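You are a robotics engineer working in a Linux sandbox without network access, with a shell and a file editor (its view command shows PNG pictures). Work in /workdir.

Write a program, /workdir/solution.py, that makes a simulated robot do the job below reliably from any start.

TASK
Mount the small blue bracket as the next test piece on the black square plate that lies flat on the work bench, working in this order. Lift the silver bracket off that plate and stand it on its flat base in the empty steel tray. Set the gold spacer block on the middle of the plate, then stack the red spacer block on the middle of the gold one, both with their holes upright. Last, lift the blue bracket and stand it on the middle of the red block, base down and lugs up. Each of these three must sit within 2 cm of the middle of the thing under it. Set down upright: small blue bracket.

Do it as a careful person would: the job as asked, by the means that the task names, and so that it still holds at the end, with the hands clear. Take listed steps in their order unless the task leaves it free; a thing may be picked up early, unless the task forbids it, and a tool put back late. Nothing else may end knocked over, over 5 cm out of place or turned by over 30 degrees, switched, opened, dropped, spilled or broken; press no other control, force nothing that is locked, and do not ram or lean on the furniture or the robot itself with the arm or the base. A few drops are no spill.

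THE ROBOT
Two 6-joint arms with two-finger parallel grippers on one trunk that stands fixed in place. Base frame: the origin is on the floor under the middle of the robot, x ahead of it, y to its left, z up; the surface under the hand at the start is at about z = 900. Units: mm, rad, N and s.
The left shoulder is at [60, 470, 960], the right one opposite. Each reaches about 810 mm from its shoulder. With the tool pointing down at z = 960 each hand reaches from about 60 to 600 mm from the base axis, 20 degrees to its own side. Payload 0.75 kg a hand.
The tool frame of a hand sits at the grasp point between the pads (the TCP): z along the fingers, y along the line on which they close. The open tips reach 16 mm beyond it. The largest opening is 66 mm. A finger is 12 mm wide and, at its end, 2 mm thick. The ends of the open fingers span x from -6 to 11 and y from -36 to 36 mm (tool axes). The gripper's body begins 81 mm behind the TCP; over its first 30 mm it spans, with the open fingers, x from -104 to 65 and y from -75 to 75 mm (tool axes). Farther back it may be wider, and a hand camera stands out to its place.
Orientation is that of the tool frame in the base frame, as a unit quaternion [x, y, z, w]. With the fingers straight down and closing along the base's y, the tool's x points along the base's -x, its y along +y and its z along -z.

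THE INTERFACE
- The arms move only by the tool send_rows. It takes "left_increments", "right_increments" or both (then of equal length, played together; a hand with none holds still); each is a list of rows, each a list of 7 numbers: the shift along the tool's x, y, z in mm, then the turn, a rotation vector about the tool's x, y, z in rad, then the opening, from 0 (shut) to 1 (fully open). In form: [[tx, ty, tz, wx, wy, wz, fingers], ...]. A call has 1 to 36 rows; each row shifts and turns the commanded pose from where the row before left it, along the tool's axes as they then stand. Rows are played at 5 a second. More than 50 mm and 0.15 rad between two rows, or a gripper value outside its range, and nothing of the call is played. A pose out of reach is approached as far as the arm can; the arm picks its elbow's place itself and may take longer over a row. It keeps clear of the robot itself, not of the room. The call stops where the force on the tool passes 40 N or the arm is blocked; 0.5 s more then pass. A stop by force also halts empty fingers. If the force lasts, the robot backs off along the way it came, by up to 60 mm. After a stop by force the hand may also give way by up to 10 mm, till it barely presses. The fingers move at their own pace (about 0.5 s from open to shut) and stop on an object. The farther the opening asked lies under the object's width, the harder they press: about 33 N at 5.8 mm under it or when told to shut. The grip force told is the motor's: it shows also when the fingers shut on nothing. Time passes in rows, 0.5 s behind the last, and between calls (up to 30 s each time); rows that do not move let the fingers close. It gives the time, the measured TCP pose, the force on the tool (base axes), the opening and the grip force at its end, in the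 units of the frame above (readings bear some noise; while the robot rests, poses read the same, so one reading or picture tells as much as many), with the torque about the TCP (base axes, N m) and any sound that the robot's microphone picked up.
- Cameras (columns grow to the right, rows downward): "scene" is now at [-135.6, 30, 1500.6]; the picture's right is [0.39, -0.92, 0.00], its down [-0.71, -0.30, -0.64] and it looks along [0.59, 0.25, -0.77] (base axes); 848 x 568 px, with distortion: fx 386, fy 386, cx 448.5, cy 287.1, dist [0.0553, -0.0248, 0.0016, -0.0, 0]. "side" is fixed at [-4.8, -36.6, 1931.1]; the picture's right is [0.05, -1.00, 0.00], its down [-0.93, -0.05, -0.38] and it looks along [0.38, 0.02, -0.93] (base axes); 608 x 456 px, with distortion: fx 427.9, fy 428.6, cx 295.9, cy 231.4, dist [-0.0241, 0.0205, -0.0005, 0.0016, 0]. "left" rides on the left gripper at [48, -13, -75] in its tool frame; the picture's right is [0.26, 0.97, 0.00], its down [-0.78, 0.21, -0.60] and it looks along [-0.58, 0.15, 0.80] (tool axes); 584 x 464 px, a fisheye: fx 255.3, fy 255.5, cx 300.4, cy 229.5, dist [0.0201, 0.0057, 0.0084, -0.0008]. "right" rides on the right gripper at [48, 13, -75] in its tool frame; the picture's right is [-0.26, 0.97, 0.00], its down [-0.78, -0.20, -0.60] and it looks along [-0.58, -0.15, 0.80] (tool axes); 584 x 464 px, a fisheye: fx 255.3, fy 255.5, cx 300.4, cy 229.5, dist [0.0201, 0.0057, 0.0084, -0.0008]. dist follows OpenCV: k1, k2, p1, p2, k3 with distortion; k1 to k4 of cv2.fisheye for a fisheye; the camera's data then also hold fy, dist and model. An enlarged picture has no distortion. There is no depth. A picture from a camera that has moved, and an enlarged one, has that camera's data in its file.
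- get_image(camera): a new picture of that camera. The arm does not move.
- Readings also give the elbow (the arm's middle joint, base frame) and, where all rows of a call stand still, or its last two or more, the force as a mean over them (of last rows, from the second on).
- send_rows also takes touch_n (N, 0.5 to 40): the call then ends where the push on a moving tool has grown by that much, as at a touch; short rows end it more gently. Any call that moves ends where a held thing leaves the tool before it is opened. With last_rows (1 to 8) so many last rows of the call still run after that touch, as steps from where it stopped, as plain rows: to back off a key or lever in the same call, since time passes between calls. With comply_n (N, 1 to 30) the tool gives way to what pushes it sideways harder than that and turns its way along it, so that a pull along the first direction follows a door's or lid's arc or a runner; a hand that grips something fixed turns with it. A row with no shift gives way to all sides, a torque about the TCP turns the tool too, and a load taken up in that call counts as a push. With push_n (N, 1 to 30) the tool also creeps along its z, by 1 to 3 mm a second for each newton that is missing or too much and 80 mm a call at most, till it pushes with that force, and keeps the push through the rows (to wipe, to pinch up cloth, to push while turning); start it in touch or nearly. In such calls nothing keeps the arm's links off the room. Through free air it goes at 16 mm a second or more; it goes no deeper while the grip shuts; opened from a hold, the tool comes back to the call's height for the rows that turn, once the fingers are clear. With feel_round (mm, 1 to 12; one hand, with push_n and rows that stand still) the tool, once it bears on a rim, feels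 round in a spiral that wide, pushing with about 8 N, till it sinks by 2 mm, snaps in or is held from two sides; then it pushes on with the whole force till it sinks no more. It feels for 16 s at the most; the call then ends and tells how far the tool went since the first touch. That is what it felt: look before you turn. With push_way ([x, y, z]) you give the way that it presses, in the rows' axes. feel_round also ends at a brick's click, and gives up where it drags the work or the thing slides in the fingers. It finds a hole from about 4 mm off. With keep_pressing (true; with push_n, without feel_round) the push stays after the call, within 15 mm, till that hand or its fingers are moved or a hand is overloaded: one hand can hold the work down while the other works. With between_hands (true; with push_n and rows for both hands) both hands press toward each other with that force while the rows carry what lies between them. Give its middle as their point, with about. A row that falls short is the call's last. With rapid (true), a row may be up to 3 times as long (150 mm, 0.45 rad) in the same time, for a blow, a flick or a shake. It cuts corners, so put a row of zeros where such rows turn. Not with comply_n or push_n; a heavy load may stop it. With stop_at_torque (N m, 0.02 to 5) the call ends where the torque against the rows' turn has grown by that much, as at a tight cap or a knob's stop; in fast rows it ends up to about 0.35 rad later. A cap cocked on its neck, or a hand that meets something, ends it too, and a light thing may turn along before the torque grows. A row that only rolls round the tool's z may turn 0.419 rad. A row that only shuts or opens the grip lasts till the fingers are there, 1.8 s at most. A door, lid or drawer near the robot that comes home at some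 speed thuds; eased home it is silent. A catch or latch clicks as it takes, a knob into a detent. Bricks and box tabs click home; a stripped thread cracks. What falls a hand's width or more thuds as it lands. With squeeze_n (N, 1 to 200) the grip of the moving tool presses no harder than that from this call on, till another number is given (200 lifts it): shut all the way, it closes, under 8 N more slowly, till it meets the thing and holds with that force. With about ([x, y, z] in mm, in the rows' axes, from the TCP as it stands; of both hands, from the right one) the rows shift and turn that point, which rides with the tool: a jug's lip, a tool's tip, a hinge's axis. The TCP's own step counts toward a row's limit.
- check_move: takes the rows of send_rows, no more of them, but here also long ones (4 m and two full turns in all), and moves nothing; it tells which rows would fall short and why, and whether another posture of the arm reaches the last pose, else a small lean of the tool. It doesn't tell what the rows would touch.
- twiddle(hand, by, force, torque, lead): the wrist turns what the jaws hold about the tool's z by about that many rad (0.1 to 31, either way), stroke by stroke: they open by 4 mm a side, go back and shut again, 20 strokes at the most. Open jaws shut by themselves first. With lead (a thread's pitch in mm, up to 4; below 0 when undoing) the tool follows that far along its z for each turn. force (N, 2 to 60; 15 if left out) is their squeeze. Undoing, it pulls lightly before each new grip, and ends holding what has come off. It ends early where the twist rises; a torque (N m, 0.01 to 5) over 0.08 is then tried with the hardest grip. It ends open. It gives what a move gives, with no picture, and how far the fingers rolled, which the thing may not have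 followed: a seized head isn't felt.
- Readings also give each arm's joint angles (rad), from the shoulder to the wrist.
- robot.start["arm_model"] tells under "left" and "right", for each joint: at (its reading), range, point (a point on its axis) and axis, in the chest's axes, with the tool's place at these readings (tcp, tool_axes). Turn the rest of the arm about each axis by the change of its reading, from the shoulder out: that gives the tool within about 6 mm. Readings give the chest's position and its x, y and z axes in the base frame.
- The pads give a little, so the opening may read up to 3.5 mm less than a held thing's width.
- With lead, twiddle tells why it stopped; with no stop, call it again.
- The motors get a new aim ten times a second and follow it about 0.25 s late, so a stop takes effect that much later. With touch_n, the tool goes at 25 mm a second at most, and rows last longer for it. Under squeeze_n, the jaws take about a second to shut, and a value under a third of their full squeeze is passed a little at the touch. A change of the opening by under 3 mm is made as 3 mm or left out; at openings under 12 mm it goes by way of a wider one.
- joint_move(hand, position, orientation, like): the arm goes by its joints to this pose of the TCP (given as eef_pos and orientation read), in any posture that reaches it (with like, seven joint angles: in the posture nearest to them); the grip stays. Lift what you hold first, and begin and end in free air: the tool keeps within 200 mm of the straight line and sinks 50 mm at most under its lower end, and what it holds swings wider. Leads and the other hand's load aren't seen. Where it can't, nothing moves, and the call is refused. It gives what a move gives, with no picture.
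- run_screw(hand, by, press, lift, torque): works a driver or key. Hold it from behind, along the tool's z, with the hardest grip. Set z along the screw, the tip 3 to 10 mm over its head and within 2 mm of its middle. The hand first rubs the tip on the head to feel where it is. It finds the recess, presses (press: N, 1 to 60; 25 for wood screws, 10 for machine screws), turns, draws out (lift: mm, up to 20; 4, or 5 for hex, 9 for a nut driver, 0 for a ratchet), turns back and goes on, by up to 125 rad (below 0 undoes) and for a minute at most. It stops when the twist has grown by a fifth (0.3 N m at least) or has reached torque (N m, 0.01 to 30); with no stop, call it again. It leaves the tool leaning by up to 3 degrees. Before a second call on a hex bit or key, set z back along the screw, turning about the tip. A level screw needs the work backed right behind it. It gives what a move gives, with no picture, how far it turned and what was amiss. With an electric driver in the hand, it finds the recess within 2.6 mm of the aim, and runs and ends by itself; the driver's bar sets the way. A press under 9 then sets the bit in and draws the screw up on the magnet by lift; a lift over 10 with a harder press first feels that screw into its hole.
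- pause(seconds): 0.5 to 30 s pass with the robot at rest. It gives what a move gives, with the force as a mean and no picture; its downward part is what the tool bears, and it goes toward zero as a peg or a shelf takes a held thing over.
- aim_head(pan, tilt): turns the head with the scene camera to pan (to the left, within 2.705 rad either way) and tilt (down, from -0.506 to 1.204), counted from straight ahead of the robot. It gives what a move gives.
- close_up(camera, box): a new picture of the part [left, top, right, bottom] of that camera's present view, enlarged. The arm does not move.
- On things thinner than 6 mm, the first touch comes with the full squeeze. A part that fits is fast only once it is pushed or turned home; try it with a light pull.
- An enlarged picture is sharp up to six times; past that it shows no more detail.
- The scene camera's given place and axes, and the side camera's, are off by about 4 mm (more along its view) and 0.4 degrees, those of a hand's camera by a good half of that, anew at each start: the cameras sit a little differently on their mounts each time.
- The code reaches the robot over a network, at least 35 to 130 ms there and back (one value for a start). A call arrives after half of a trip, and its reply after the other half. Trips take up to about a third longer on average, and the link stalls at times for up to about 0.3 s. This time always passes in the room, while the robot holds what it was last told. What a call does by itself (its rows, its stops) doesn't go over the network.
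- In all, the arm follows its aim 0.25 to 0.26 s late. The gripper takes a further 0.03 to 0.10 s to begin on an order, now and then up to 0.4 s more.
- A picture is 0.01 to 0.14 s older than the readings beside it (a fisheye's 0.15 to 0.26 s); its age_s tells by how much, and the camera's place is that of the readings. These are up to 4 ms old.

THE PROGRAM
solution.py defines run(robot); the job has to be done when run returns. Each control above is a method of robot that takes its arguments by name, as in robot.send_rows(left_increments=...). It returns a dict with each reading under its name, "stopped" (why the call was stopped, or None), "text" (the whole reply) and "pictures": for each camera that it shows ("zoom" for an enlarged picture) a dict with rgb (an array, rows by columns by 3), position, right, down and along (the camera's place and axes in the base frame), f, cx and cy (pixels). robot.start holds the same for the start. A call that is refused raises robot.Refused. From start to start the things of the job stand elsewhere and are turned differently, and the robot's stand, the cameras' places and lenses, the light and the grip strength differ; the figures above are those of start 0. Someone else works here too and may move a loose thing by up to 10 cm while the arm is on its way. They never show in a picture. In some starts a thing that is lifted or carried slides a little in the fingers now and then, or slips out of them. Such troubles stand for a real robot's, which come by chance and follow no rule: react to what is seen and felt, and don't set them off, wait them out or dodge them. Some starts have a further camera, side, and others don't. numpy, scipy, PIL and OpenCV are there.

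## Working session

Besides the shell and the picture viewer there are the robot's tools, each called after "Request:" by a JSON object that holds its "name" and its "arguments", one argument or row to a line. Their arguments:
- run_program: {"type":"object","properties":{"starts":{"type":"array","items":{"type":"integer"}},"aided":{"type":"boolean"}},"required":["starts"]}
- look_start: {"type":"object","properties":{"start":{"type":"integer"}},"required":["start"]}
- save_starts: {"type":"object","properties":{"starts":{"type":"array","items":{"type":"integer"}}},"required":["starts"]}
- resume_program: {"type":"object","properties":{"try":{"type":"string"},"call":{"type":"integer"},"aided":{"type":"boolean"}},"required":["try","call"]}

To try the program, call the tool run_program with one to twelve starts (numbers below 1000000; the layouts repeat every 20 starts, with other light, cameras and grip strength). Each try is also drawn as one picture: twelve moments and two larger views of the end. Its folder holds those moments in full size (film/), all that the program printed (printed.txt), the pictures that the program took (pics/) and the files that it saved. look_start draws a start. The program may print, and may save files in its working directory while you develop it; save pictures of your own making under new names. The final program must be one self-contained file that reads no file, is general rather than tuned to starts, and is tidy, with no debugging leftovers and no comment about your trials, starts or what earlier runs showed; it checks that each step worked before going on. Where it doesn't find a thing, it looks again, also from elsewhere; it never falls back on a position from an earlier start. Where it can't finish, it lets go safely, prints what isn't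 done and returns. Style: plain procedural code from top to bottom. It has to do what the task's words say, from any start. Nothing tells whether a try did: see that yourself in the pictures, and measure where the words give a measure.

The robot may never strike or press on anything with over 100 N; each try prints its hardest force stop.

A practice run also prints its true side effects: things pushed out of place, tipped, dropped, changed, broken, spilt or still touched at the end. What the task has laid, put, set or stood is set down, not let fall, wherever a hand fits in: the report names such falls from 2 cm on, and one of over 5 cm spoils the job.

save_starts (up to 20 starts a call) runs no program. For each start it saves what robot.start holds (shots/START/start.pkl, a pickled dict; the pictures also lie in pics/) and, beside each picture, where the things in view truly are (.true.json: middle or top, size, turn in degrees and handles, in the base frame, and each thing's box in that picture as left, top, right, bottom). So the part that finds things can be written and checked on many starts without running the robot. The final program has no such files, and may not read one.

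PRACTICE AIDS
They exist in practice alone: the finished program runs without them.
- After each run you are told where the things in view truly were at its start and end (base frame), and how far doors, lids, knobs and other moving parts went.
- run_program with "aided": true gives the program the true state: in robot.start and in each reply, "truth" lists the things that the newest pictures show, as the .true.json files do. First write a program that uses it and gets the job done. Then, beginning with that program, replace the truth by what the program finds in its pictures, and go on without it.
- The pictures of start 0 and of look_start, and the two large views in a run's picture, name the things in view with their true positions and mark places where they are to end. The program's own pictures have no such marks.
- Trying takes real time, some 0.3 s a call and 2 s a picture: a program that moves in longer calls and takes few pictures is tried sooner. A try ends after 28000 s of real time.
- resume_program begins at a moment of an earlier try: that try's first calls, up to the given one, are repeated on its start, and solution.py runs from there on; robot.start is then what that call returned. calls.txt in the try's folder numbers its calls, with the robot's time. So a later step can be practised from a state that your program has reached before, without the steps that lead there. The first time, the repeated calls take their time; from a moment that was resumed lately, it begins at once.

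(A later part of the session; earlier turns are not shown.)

View /workdir/v/g001.png

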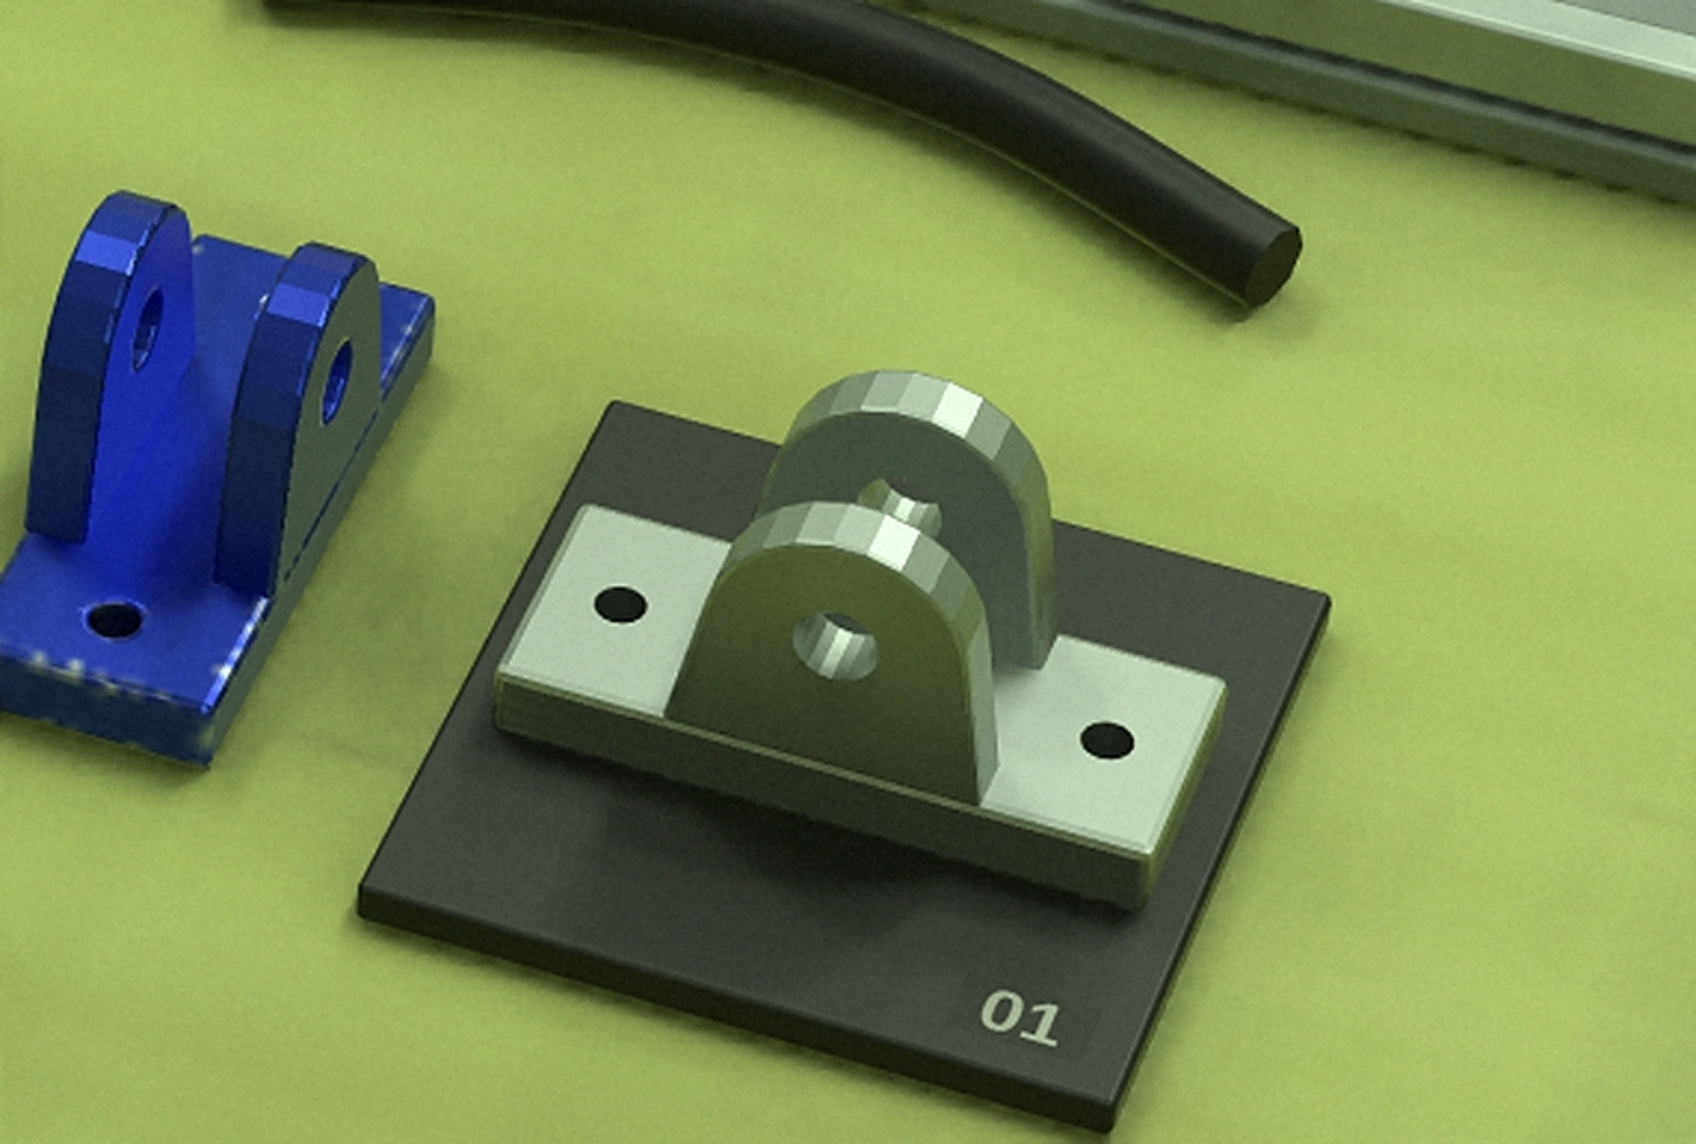

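```bash
cd /workdir; cat > geo1.py <<'E'
import json,numpy as np
from scipy.optimize import least_squares
c=json.load(open('runs/002_start0/pics/001_zoom.json'))
Rm=np.array([c['right'],c['down'],c['along']]); p0=np.array(c['position'])
def pr(P,d):
    q=(np.array(P,float)-p0-d)@Rm.T
    return np.c_[c['cx']+c['f']*q[:,0]/q[:,2],c['cy']+c['f']*q[:,1]/q[:,2]]
uv=np.array([[611,399],[1333,595],[1114,1106],[356,884]])/2-.25
W=[[510,206,905],[510,126,905],[430,126,905],[430,206,905]]
r=least_squares(lambda d:(pr(W,d)-uv).ravel(),[0,0,0]);d=r.x;print(d,r.fun)
def bp(u,v,ax,val):
    ray=np.array([(u/2-.25-c['cx'])/c['f'],(v/2-.25-c['cy'])/c['f'],1])@Rm
    o=p0+d; return np.round(o+ray*(val-o[ax])/ray[ax]-[470,166,905],1)
for n,(u,v) in dict(bl=(494,722),tl=(495,674),tr=(1150,855),br=(1143,912),lugl=(665,717),lugr=(979,803),top=(845,545),hole=(835,647),holel=(793,638),holer=(879,657),s1=(700,620),s2=(958,645),a=(865,546),b=(906,567),c=(940,603),d=(821,544),e=(771,555),f=(728,581)).items(): print(n,bp(u,v,0,456))
for n,(u,v) in dict(h1=(621,605),h1l=(594,602),h2=(1107,741),lugin=(998,764),lug2in=(1040,669),lug2out=(1058,635),c1=(581,504),c2=(1228,680)).items(): print(n,bp(u,v,2,913))
E
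python3 geo1.py
```

```text
[0.58655647 2.21061527 2.35710793] [ 1.4256337  -1.68585335 -0.1293176   0.03801347 -1.57497666  0.96863783
  0.38867316  0.56715124]
bl [-14.   34.6   1.8]
tl [-14.   34.9   8.5]
tr [-14.  -35.    9.5]
br [-14.  -35.3   1.4]
lugl [-14.   16.6   9.3]
lugr [-14.  -16.9   9.9]
top [-14.    0.4  39.1]
hole [-14.   -0.   25.3]
holel [-14.    4.4  25. ]
holer [-14.   -4.6  25.7]
s1 [-14.   14.1  23.8]
s2 [-14.  -12.3  30.2]
a [-14.   -1.6  39.7]
b [-14.   -6.   38.5]
c [-14.   -9.9  35. ]
d [-14.    2.8  38.4]
e [-14.    7.7  35.1]
f [-14.   11.7  30.1]
h1 [ 1.3 26.5  8. ]
h1l [ 0.6 29.2  8. ]
h2 [  1.5 -25.9   8. ]
lugin [ -6.  -16.6   8. ]
lug2in [  9.  -16.5   8. ]
lug2out [ 14.6 -16.7   8. ]
c1 [14.1 35.4  8. ]
c2 [ 14.9 -34.8   8. ]
```

```bash
cd /workdir; cat > vis.py <<'E'
import cv2
import numpy as np
from scipy.spatial import ConvexHull
from scipy.spatial.transform import Rotation

BENCH = 900.0
UP = np.array([0.0, 0.0, 1.0])
DOWN = np.diag([-1.0, 1.0, -1.0])


# ---------------------------------------------------------------- poses

def turn(vector):
    return Rotation.from_rotvec(vector).as_matrix()


def turn_of(matrix):
    return Rotation.from_matrix(matrix).as_rotvec()


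def pose(axes, place):
    out = np.eye(4)
    out[:3, :3], out[:3, 3] = axes, place
    return out


def apply(frame, points):
    return points @ frame[:3, :3].T + frame[:3, 3]


def twist(step, about):
    """The motion that turns by step[3:] about a point and shifts by step[:3]."""
    axes = turn(step[3:])
    return pose(axes, about - axes @ about + step[:3])


def unit(v):
    return v / np.maximum(np.linalg.norm(v, axis=-1, keepdims=True), 1e-9)


# ---------------------------------------------------------------- shapes

def edge(a, b, face1, face2, smooth=False, pitch=2.5):
    """Samples of an edge: point, direction, the two faces' normals, and whether it shows only in outline."""
    count = max(1, int(round(np.linalg.norm(b - a) / pitch)))
    return [np.r_[a + (b - a) * (i + 0.5) / count, unit(b - a), face1, face2, smooth] for i in range(count)]


def ring(middle, radius, normal):
    u = unit(np.cross(normal, [0.6, 0.5, 0.3]))
    v = np.cross(normal, u)
    return [np.r_[middle + radius * (u * np.cos(a) + v * np.sin(a)), v * np.cos(a) - u * np.sin(a), normal, normal, 0]
            for a in np.arange(10) * np.pi / 5]


def prism(outline, along, pitch=2.5):
    """Edges and corners of a convex outline swept by a vector."""
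    outline, along = np.array(outline, float), np.array(along, float)
    axis = unit(along)
    ahead = np.roll(outline, -1, 0)
    sides = unit(np.cross(ahead - outline, axis))
    sides *= np.sign(sides[0] @ (outline[0] - outline.mean(0)))
    edges = []
    for i, (a, b) in enumerate(zip(outline, ahead)):
        edges += edge(a, b, sides[i], -axis, pitch=pitch) + edge(a + along, b + along, sides[i], axis, pitch=pitch)
        edges += edge(a, a + along, sides[i], sides[i - 1], sides[i] @ sides[i - 1] > 0.7, pitch)
    return edges, np.vstack([outline, outline + along])


def box(x, y, low, high, pitch=2.5):
    return prism([[x, y, low], [-x, y, low], [-x, -y, low], [x, -y, low]], [0, 0, high - low], pitch)


def shape(size, edges, solids):
    return dict(size=np.array(size, float), edges=np.array(edges), solids=solids, corners=np.vstack(solids),
                planes=[np.unique(ConvexHull(s).equations.round(4), axis=0) for s in solids])


def block_shape():
    edges, solid = box(20, 20, -12.5, 12.5)
    return shape([40, 40, 25], edges + ring(12.5 * UP, 3.3, UP) + ring(-12.5 * UP, 3.3, -UP), [solid])


def bracket_shape():
    edges, base = box(35, 14, -19, -11)
    solids = [base]
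    arc = [(14 * np.cos(a), 5 + 14 * np.sin(a)) for a in np.linspace(0, np.pi, 11)]
    for side in (-1, 1):
        lug_edges, lug = prism([[x, 8 * side, z] for x, z in [(17, -11)] + arc + [(-17, -11)]], [0, 6 * side, 0])
        out = np.array([0.0, side, 0.0])
        edges += lug_edges + ring(14 * out + 5 * UP, 4.5, out) + ring(8 * out + 5 * UP, 4.5, -out)
        edges += ring(np.array([26.0 * side, 0, -11]), 2.75, UP)
        solids.append(lug)
    return shape([70, 28, 38], edges, solids)


def plate_shape():
    edges, solid = box(40, 40, -2.5, 2.5, 3.5)
    return shape([80, 80, 5], edges, [solid])


def tray_shape():
    rim = [[sx * 91 + 9 * np.cos(a), sy * 53.5 + 9 * np.sin(a), -11]
           for k, (sx, sy) in enumerate([(1, 1), (-1, 1), (-1, -1), (1, -1)]) for a in (k + np.arange(4) / 3) * np.pi / 2]
    edges, _ = prism(rim, [0, 0, 22], 7)
    walls = [box(100, 1.5, -11, 11)[1] + [0, 61 * s, 0] for s in (-1, 1)]
    walls += [box(1.5, 62.5, -11, 11)[1] + [98.5 * s, 0, 0] for s in (-1, 1)]
    return shape([200, 125, 22], edges, [w * [0.97, 0.97, 1] for w in walls])


SHAPES = dict(gold=block_shape(), red=block_shape(), silver=bracket_shape(), blue=bracket_shape(),
              plate=plate_shape(), tray=tray_shape())


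# ---------------------------------------------------------------- pictures

def view(picture):
    """A picture with its camera's pose and its colour gradients."""
    light = np.log(picture["rgb"].astype(np.float32) + 20)
    red, green, blue = cv2.split(cv2.GaussianBlur(light, (0, 0), 1.0))
    tones = cv2.merge([(red + green + blue) / 3, red - green, 0.7 * ((red + green) / 2 - blue)])
    axes = np.array([picture["right"], picture["down"], picture["along"]], float).T
    return dict(picture, frame=pose(Rotation.from_matrix(axes).as_matrix(), picture["position"]), hidden=None,
                gx=cv2.Sobel(tones, cv2.CV_32F, 1, 0, scale=1 / 8), gy=cv2.Sobel(tones, cv2.CV_32F, 0, 1, scale=1 / 8))


def project(pic, points):
    q = (points - pic["frame"][:3, 3]) @ pic["frame"][:3, :3]
    x, y, z = q[..., 0], q[..., 1], q[..., 2]
    k = pic.get("dist", np.zeros(5))
    if pic.get("model") == "fisheye":
        r = np.maximum(np.hypot(x, y), 1e-9)
        a = np.minimum(np.arctan2(r, z), 1.5)
        a2 = a * a
        scale = a * (1 + a2 * (k[0] + a2 * (k[1] + a2 * (k[2] + a2 * k[3])))) / r
        x, y = x * scale, y * scale
    else:
        x, y = x / np.maximum(z, 1), y / np.maximum(z, 1)
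        r2 = np.minimum(x * x + y * y, 2.5)
        scale = 1 + r2 * (k[0] + r2 * (k[1] + r2 * k[4]))
        x, y = (x * scale + 2 * k[2] * x * y + k[3] * (r2 + 2 * x * x),
                y * scale + 2 * k[3] * x * y + k[2] * (r2 + 2 * y * y))
    return np.stack([pic["cx"] + pic["f"] * x, pic["cy"] + pic.get("fy", pic["f"]) * y], -1)


def sample(image, uv):
    flat = uv.reshape(len(uv), -1, 2).astype(np.float32)
    out = cv2.remap(image, flat, None, cv2.INTER_LINEAR, borderMode=cv2.BORDER_CONSTANT)
    return out.reshape(uv.shape[:-1] + image.shape[2:])


def screened(eye, points, name, frame):
    """Which points the named thing hides from the eye."""
    back = np.linalg.inv(frame)
    eye, points = apply(back, eye), apply(back, points)
    out = np.zeros(len(points), bool)
    for planes in SHAPES[name]["planes"]:
        start = planes[:, :3] @ eye + planes[:, 3] + 0.25
        slope = (points - eye) @ planes[:, :3].T
        meet = -start / np.where(np.abs(slope) < 1e-9, 1e-9, slope)
        enter = np.where(slope < 0, meet, 0).max(1)
        leave = np.where(slope >= 0, meet, 1).min(1)
        out |= enter < np.minimum(leave, 1)
    return out


def seen_edges(pic, name, things):
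    """The edge samples of a thing that the camera sees: points, normals in the picture and weights."""
    frame, eye = things[name], pic["frame"][:3, 3]
    e = SHAPES[name]["edges"]
    points, axes = apply(frame, e[:, :3]), frame[:3, :3]
    to_eye = unit(eye - points) @ axes
    facing1, facing2 = (e[:, 6:9] * to_eye).sum(1), (e[:, 9:12] * to_eye).sum(1)
    outline = (facing1 > 0) != (facing2 > 0)
    keep = outline | (np.minimum(facing1, facing2) > 0.15) & (e[:, 12] == 0)
    points, ways, outline = points[keep], e[keep, 3:6] @ axes.T, outline[keep]
    uv = project(pic, points)
    run = project(pic, points + 0.5 * ways) - uv
    height, width = pic["rgb"].shape[:2]
    keep = (uv > 4).all(1) & (uv < [width - 5, height - 5]).all(1)
    for other, other_frame in things.items():
        keep &= ~screened(eye, points, other, other_frame)
    if pic["hidden"] is not None:
        keep &= sample(pic["hidden"], uv) == 0
    length = np.linalg.norm(run, axis=1)
    weight = np.where(outline, 1.0, 0.6) * length / max(length.max(), 1e-9)
    return points[keep], unit(run[keep] @ [[0, 1], [-1, 0]]), weight[keep]


def strength(gx, gy, nx, ny):
    """From 0 to 1: how much the gradients look like an edge with this normal."""
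    across = ((gx * nx + gy * ny) ** 2).sum(-1)
    whole = (gx * gx + gy * gy).sum(-1) + 1e-9
    return (across / whole) ** 3 * across / (across + 0.03 ** 2), across


def find_edges(pic, uv, normals, reach):
    """For each sample, the offset along its normal to the likeliest edge, and that edge's strength."""
    steps = np.arange(-reach - 1, reach + 1.01, 0.5)
    line = uv[:, None] + normals[:, None] * steps[:, None]
    power, across = strength(sample(pic["gx"], line), sample(pic["gy"], line),
                             normals[:, 0, None, None], normals[:, 1, None, None])
    peak = (across[:, 1:-1] >= across[:, :-2]) & (across[:, 1:-1] > across[:, 2:])
    worth = peak * power[:, 1:-1] * across[:, 1:-1] ** 0.15 * np.exp(-0.5 * (steps[1:-1] / (0.7 * reach)) ** 2)
    best, rows = worth.argmax(1) + 1, np.arange(len(uv))
    a, b, c = across[rows, best - 1], across[rows, best], across[rows, best + 1]
    fine = np.clip(0.5 * (a - c) / np.minimum(a - 2 * b + c, -1e-12), -0.5, 0.5)
    return steps[best] + 0.5 * fine, power[rows, best] * (worth.max(1) > 0)
E
cat > /tmp/t.py <<'E'
import sys; sys.path.insert(0,'/workdir')
from vis import *
for k,s in SHAPES.items(): print(k,len(s['edges']),[len(p) for p in s['planes']])
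E
python3 /tmp/t.py
cat > solution.py <<'E'
import numpy as np, pickle, time, cv2
from scipy.spatial.transform import Rotation as Rot
DOWN=np.diag([-1.,1,-1])
def run(robot):
    s=robot.start
    log=[]
    cmd={h:[np.array(s[h+'_eef_pos']),Rot.from_quat(s[h+'_orientation']).as_matrix()] for h in('left','right')}
    last={}
    def go(h,p,Rn,g=1,step=25,hold=0,**kw):
        pos,R=cmd[h]
        p=np.array(p,float)
        rv=Rot.from_matrix(R.T@Rn).as_rotvec()
        n=max(1,int(np.ceil(max(np.linalg.norm(p-pos)/step,np.linalg.norm(rv)/.12))))
        rows=[];Rc=R.copy()
        for i in range(n):
            rows.append([*(Rc.T@(p-pos)/n),*(rv/n),g]); Rc=Rc@Rot.from_rotvec(rv/n).as_matrix()
        rows=[[float(x) for x in r] for r in rows]+[[0,0,0,0,0,0,g]]*hold
        r=robot.send_rows(**{h+'_increments':rows},**kw)
        cmd[h]=[p,Rn]; last['r']=r
        print('go',h,p,'->',r[h+'_eef_pos'],np.round(np.degrees(Rot.from_matrix(Rot.from_quat(r[h+'_orientation']).as_matrix()@Rn.T).as_rotvec()),2),r[h+'_force'],r['t'],r['stopped'])
        return r
    def look(h,tag=''):
        r=robot.get_image(camera=h)
        log.append(dict(tag=tag,hand=h,cmd=[c.copy() for c in cmd[h]],read={k:v for k,v in last['r'].items() if k not in('truth','pictures')},pic=r['pictures'][h],truth=r['truth']))
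    def ori(a,t=0): return Rot.from_euler('z',a,degrees=True).as_matrix()@Rot.from_euler('y',-t,degrees=True).as_matrix()@DOWN
    go('left',[300,470,1150],DOWN); go('right',[300,-470,1150],DOWN)
    r=robot.aim_head(pan=0,tilt=.85)
    r=robot.get_image(camera='scene'); truth=r['truth']
    pl=np.array([t for t in truth if t['name']=='black test plate'][0]['centre'])
    for h,sg in (('left',-1),('right',1)):
        b=np.array([pl[0]-60,pl[1],0])
        d=b[:2]-[60,-470*sg]; a=np.degrees(np.arctan2(d[1],d[0]))
        t=float(np.clip((np.linalg.norm(d)-480)/3.5,0,35))
        print(h,a,t,np.linalg.norm(d))
        go(h,b+[0,0,1050],ori(a,t)); look(h,'arrive'); look(h,'again')
        for z in (1020,1000,980,965,975,985,1005,1030,1020,1010,990):
            go(h,b+[0,0,z],ori(a,t),hold=1); look(h,f'z{z}')
        u=np.array([*d,0])/np.linalg.norm(d); v=np.cross([0,0,1],u)
        for k in (-10,-20,-30,-20,-10,0,10,0):
            go(h,b+[0,0,990]+u*k,ori(a,t),hold=1); look(h,f'rad{k}')
        for k in (10,20,10,0,-10,-20,-10,0):
            go(h,b+[0,0,990]+v*k,ori(a,t),hold=1); look(h,f'lat{k}')
        for da,dt in ((30,0),(-30,0),(0,10),(0,0)):
            go(h,b+[0,0,990],ori(a+da,t+dt),hold=1); look(h,f'rot{da},{dt}')
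        for g in (.6,.42,0):
            go(h,b+[0,0,990],ori(a,t),g=g,hold=3); look(h,f'g{g}')
        go(h,b+[0,0,1050],ori(a,t))
        go(h,[300,-470*sg,1150],DOWN)
    pickle.dump(log,open('log.pkl','wb'))
E
```

```text
gold 188 [6]
red 188 [6]
silver 472 [6, 13, 13]
blue 472 [6, 13, 13]
plate 188 [6]
tray 236 [6, 6, 6, 6]
```

Request:
{"name": "run_program", "arguments": {
  "starts": [4,15],
  "aided": true
}}

```text
start 4: the program ran to its end; ended at 112 s after 150 calls; force stops 0; side effects: none; picture: runs/003_start4/film.png
truly, at the start (base frame, mm): plain bracket middle [470.0, -9.0, 924.0], turned -90.0 degrees; parts tray top [517.0, -209.0, 903.0], turned -24.0 degrees; spacer block middle [339.0, -9.0, 912.0], turned 49.0 degrees; black test plate middle [470.0, -9.0, 902.0], turned -90.0 degrees; spacer block middle [390.0, 189.0, 912.0], turned -158.0 degrees; small blue bracket middle [467.0, 135.0, 919.0], turned 0.0 degrees; steel parts tray middle [517.0, -209.0, 911.0], turned -24.0 degrees; hose offcut middle [565.0, 31.0, 905.0], turned -90.0 degrees; pusher middle [625.0, 213.0, 921.0], slid to 0.0 (shut 0.0, open 112.0)
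truly, at the end (base frame, mm): plain bracket middle [470.0, -9.0, 924.0], turned -90.0 degrees; parts tray top [517.0, -209.0, 903.0], turned -24.0 degrees; spacer block middle [339.0, -9.0, 912.0], turned 49.0 degrees; black test plate middle [470.0, -9.0, 902.0], turned -90.0 degrees; spacer block middle [390.0, 189.0, 912.0], turned -158.0 degrees; small blue bracket middle [467.0, 135.0, 919.0], turned 0.0 degrees; spanner middle [572.0, -419.0, 904.0], turned -93.0 degrees; hex key middle [562.0, -579.0, 902.0], turned -87.0 degrees; steel parts tray middle [517.0, -209.0, 911.0], turned -24.0 degrees; lift platen middle [735.0, -359.0, 1181.0], slid to 100.0 (shut 0.0, open 100.0)
truly, parts that move: pusher slides from 0 (shut) to 112 (open) mm: 0 at the start, 0 to 0 on the way, 0 at the end; lift platen slides from 0 (shut) to 100 (open) mm: 100 at the start, 100 to 100 on the way, 100 at the end; clamp jaw slides from 0 (shut) to 58 (open) mm: 0 at the start, 0 to 0 on the way, 0 at the end
5 990.        ] -> [393.5, -32.0, 974.5] [-1.15  1.23 -0.17] [14.1, 18.6, 2.1] 79.8 None
go right [397.90622109 -24.9292345  990.        ] -> [397.6, -26.6, 988.0] [ 0.1   0.27 -0.12] [-10.3, -14.2, -5.7] 80.8 None
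go right [403.95311055 -16.96461725 990.        ] -> [403.2, -18.8, 992.3] [ 0.48  0.06 -0.16] [-13.2, -16.9, -5.9] 81.9 None
go right [410.  -9. 990.] -> [409.8, -10.3, 992.9] [ 0.48  0.06 -0.16] [-13.3, -17.3, -5.6] 82.9 None
go right [416.04688945  -1.03538275 990.        ] -> [416.2, -1.9, 993.6] [ 0.48  0.06 -0.16] [-15.4, -18.7, -7.1] 84.0 None
go right [410.  -9. 990.] -> [411.2, -8.1, 975.3] [-1.09  1.11 -0.14] [15.3, 20.4, 3.7] 85.0 None
go right [402.03538275  -2.95311055 990.        ] -> [404.1, -2.9, 974.7] [-1.04  1.26 -0.1 ] [5.1, 5.1, -3.4] 86.3 None
go right [394.0707655    3.09377891 990.        ] -> [395.0, 3.4, 975.3] [-1.02  1.14 -0.01] [5.6, 7.1, -4.0] 87.3 None
go right [402.03538275  -2.95311055 990.        ] -> [402.3, -1.7, 975.5] [-1.12  1.09 -0.04] [0.8, 2.1, -5.4] 88.4 None
go right [410.  -9. 990.] -> [410.0, -7.2, 976.0] [-0.94  1.06 -0.12] [0.6, 2.8, -5.4] 89.4 None
go right [417.96461725 -15.04688945 990.        ] -> [418.1, -13.2, 976.2] [-0.97  1.04 -0.02] [7.7, 10.4, -0.6] 90.5 None
go right [425.9292345  -21.09377891 990.        ] -> [425.9, -19.2, 976.5] [-0.99  1.16 -0.11] [7.9, 11.6, -0.5] 91.5 None
go right [417.96461725 -15.04688945 990.        ] -> [418.8, -14.0, 976.5] [-0.89  1.2  -0.09] [5.1, 5.5, -3.0] 92.6 None
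go right [410.  -9. 990.] -> [411.4, -8.3, 977.0] [-0.84  1.1  -0.1 ] [7.9, 8.4, -1.2] 93.6 None
go right [410.  -9. 990.] -> [408.1, -9.4, 993.7] [ 0.32 -0.15 -0.27] [-16.3, -15.8, -6.4] 95.5 None
go right [410.  -9. 990.] -> [409.3, -10.6, 993.3] [0.3  0.05 0.13] [-9.9, -17.8, -5.6] 98.1 None
go right [410.  -9. 990.] -> [409.3, -6.7, 974.5] [-1.44  0.97 -0.18] [13.9, 20.3, -0.2] 100.0 None
go right [410.  -9. 990.] -> [407.4, -10.1, 993.3] [ 0.43 -0.09 -0.2 ] [-15.1, -17.9, -6.1] 101.2 None
go right [410.  -9. 990.] -> [408.1, -9.3, 994.3] [ 0.23  0.06 -0.2 ] [-13.7, -16.5, -5.2] 102.8 None
go right [410.  -9. 990.] -> [408.1, -9.2, 994.2] [ 0.32  0.13 -0.22] [-4.2, -3.6, -0.3] 104.3 None
go right [410.  -9. 990.] -> [409.0, -8.6, 994.4] [ 0.61 -0.13 -0.28] [-3.9, -3.2, 0.2] 105.9 None
go right [ 410.   -9. 1050.] -> [409.4, -9.4, 1046.5] [ 0.12  0.53 -0.17] [-11.4, -14.5, -9.0] 107.2 None
go right [ 300. -470. 1150.] -> [303.0, -468.7, 1141.4] [1.15 1.26 0.34] [1.8, 0.8, -9.2] 111.7 None

start 15: the program ran to its end; ended at 120 s after 150 calls; force stops 0; side effects: none; picture: runs/003_start15/film.png
truly, at the start (base frame, mm): plain bracket middle [470.0, -17.0, 924.0], turned -90.0 degrees; parts tray top [437.0, -176.0, 903.0], turned 178.0 degrees; spacer block middle [372.0, -74.0, 912.0], turned -6.0 degrees; black test plate middle [470.0, -17.0, 902.0], turned -90.0 degrees; spacer block middle [407.0, 231.0, 912.0], turned -132.0 degrees; small blue bracket middle [463.0, 172.0, 919.0], turned 0.0 degrees; hex key middle [562.0, -587.0, 902.0], turned -87.0 degrees; spanner middle [572.0, -427.0, 904.0], turned -93.0 degrees; hose offcut middle [565.0, 23.0, 905.0], turned -90.0 degrees; pusher middle [625.0, 313.0, 921.0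], slid to 0.0 (shut 0.0, open 112.0); sponge middle [590.0, -1000.0, 916.0]
truly, at the end (base frame, mm): plain bracket middle [470.0, -17.0, 924.0], turned -90.0 degrees; parts tray top [437.0, -176.0, 903.0], turned 178.0 degrees; spacer block middle [372.0, -74.0, 912.0], turned -6.0 degrees; black test plate middle [470.0, -17.0, 902.0], turned -90.0 degrees; spacer block middle [407.0, 231.0, 912.0], turned -132.0 degrees; small blue bracket middle [463.0, 172.0, 919.0], turned 0.0 degrees; spanner middle [572.0, -427.0, 904.0], turned -93.0 degrees; hex key middle [562.0, -587.0, 902.0], turned -87.0 degrees; steel parts tray middle [437.0, -176.0, 911.0], turned 178.0 degrees; pusher middle [625.0, 313.0, 921.0], slid to 0.0 (shut 0.0, open 112.0)
truly, parts that move: pusher slides from 0 (shut) to 112 (open) mm: 0 at the start, 0 to 0 on the way, 0 at the end; lift platen slides from 0 (shut) to 100 (open) mm: 100 at the start, 100 to 100 on the way, 100 at the end; air start button slides from 0 (shut) to 3 (open) mm: -0 at the start, -0 to -0 on the way, -0 at the end
, 965.1] [-2.89  0.8   0.19] [12.9, 19.2, 2.1] 84.8 None
go right [397.77204433 -32.82646834 990.        ] -> [396.2, -35.1, 977.6] [-1.69 -0.07  0.25] [-9.7, -13.3, -4.7] 86.0 None
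go right [403.88602216 -24.91323417 990.        ] -> [402.4, -27.4, 981.8] [-1.27 -0.36  0.15] [-12.7, -15.8, -4.6] 87.2 None
go right [410. -17. 990.] -> [408.5, -19.7, 980.9] [-1.42 -0.31  0.14] [-13.5, -16.7, -6.0] 88.3 None
go right [416.11397784  -9.08676583 990.        ] -> [414.6, -11.9, 980.1] [-1.4  -0.3   0.04] [-14.6, -17.0, -5.8] 89.5 None
go right [410. -17. 990.] -> [411.0, -16.9, 965.3] [-2.67  0.66  0.09] [14.3, 18.1, 3.0] 90.6 None
go right [402.08676583 -10.88602216 990.        ] -> [403.4, -11.6, 965.1] [-2.67  0.66  0.09] [11.0, 15.0, 1.5] 91.8 None
go right [394.17353166  -4.77204433 990.        ] -> [396.1, -6.3, 964.7] [-2.67  0.66  0.09] [14.6, 18.3, 3.1] 93.0 None
go right [402.08676583 -10.88602216 990.        ] -> [401.8, -11.1, 964.7] [-2.82  0.71  0.08] [12.2, 18.7, 1.6] 94.2 None
go right [410. -17. 990.] -> [409.7, -17.3, 964.7] [-2.74  0.75  0.2 ] [12.1, 16.7, 1.5] 95.4 None
go right [417.91323417 -23.11397784 990.        ] -> [416.5, -22.8, 964.9] [-2.74  0.75  0.2 ] [3.2, 5.2, -3.6] 96.5 None
go right [425.82646834 -29.22795567 990.        ] -> [424.7, -29.5, 965.2] [-2.64  0.8   0.23] [6.8, 10.1, -1.2] 97.7 None
go right [417.91323417 -23.11397784 990.        ] -> [419.4, -25.0, 965.3] [-2.54  0.72  0.01] [9.8, 10.2, -1.3] 98.8 None
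go right [410. -17. 990.] -> [411.4, -18.5, 965.5] [-2.67  0.66  0.09] [10.3, 12.7, -1.1] 100.1 None
go right [410. -17. 990.] -> [409.0, -18.6, 981.2] [-1.47 -0.21  0.12] [-17.3, -16.4, -4.8] 102.0 None
go right [410. -17. 990.] -> [410.6, -20.0, 982.1] [-1.63 -0.42  0.03] [-10.5, -17.9, -3.9] 104.8 None
go right [410. -17. 990.] -> [410.1, -16.4, 964.3] [-3.07  0.54  0.08] [13.0, 18.2, -0.1] 106.8 None
go right [410. -17. 990.] -> [408.7, -20.1, 981.8] [-1.55 -0.49 -0.02] [-12.6, -16.8, -6.0] 108.1 None
go right [410. -17. 990.] -> [409.1, -19.5, 981.6] [-1.53 -0.46 -0.17] [-13.0, -16.3, -3.7] 109.9 None
go right [410. -17. 990.] -> [409.1, -19.0, 981.9] [-1.43 -0.41 -0.14] [-9.9, -12.0, -3.7] 111.9 None
go right [410. -17. 990.] -> [409.1, -18.6, 981.5] [-1.66 -0.27 -0.04] [-12.6, -16.1, -4.9] 113.6 None
go right [ 410.  -17. 1050.] -> [410.4, -18.4, 1034.4] [-1.92 -0.12 -0.32] [-8.4, -13.6, -8.6] 115.0 None
go right [ 300. -470. 1150.] -> [302.4, -466.7, 1142.9] [-0.57  0.8   0.34] [1.6, -0.6, -9.0] 119.6 None
```

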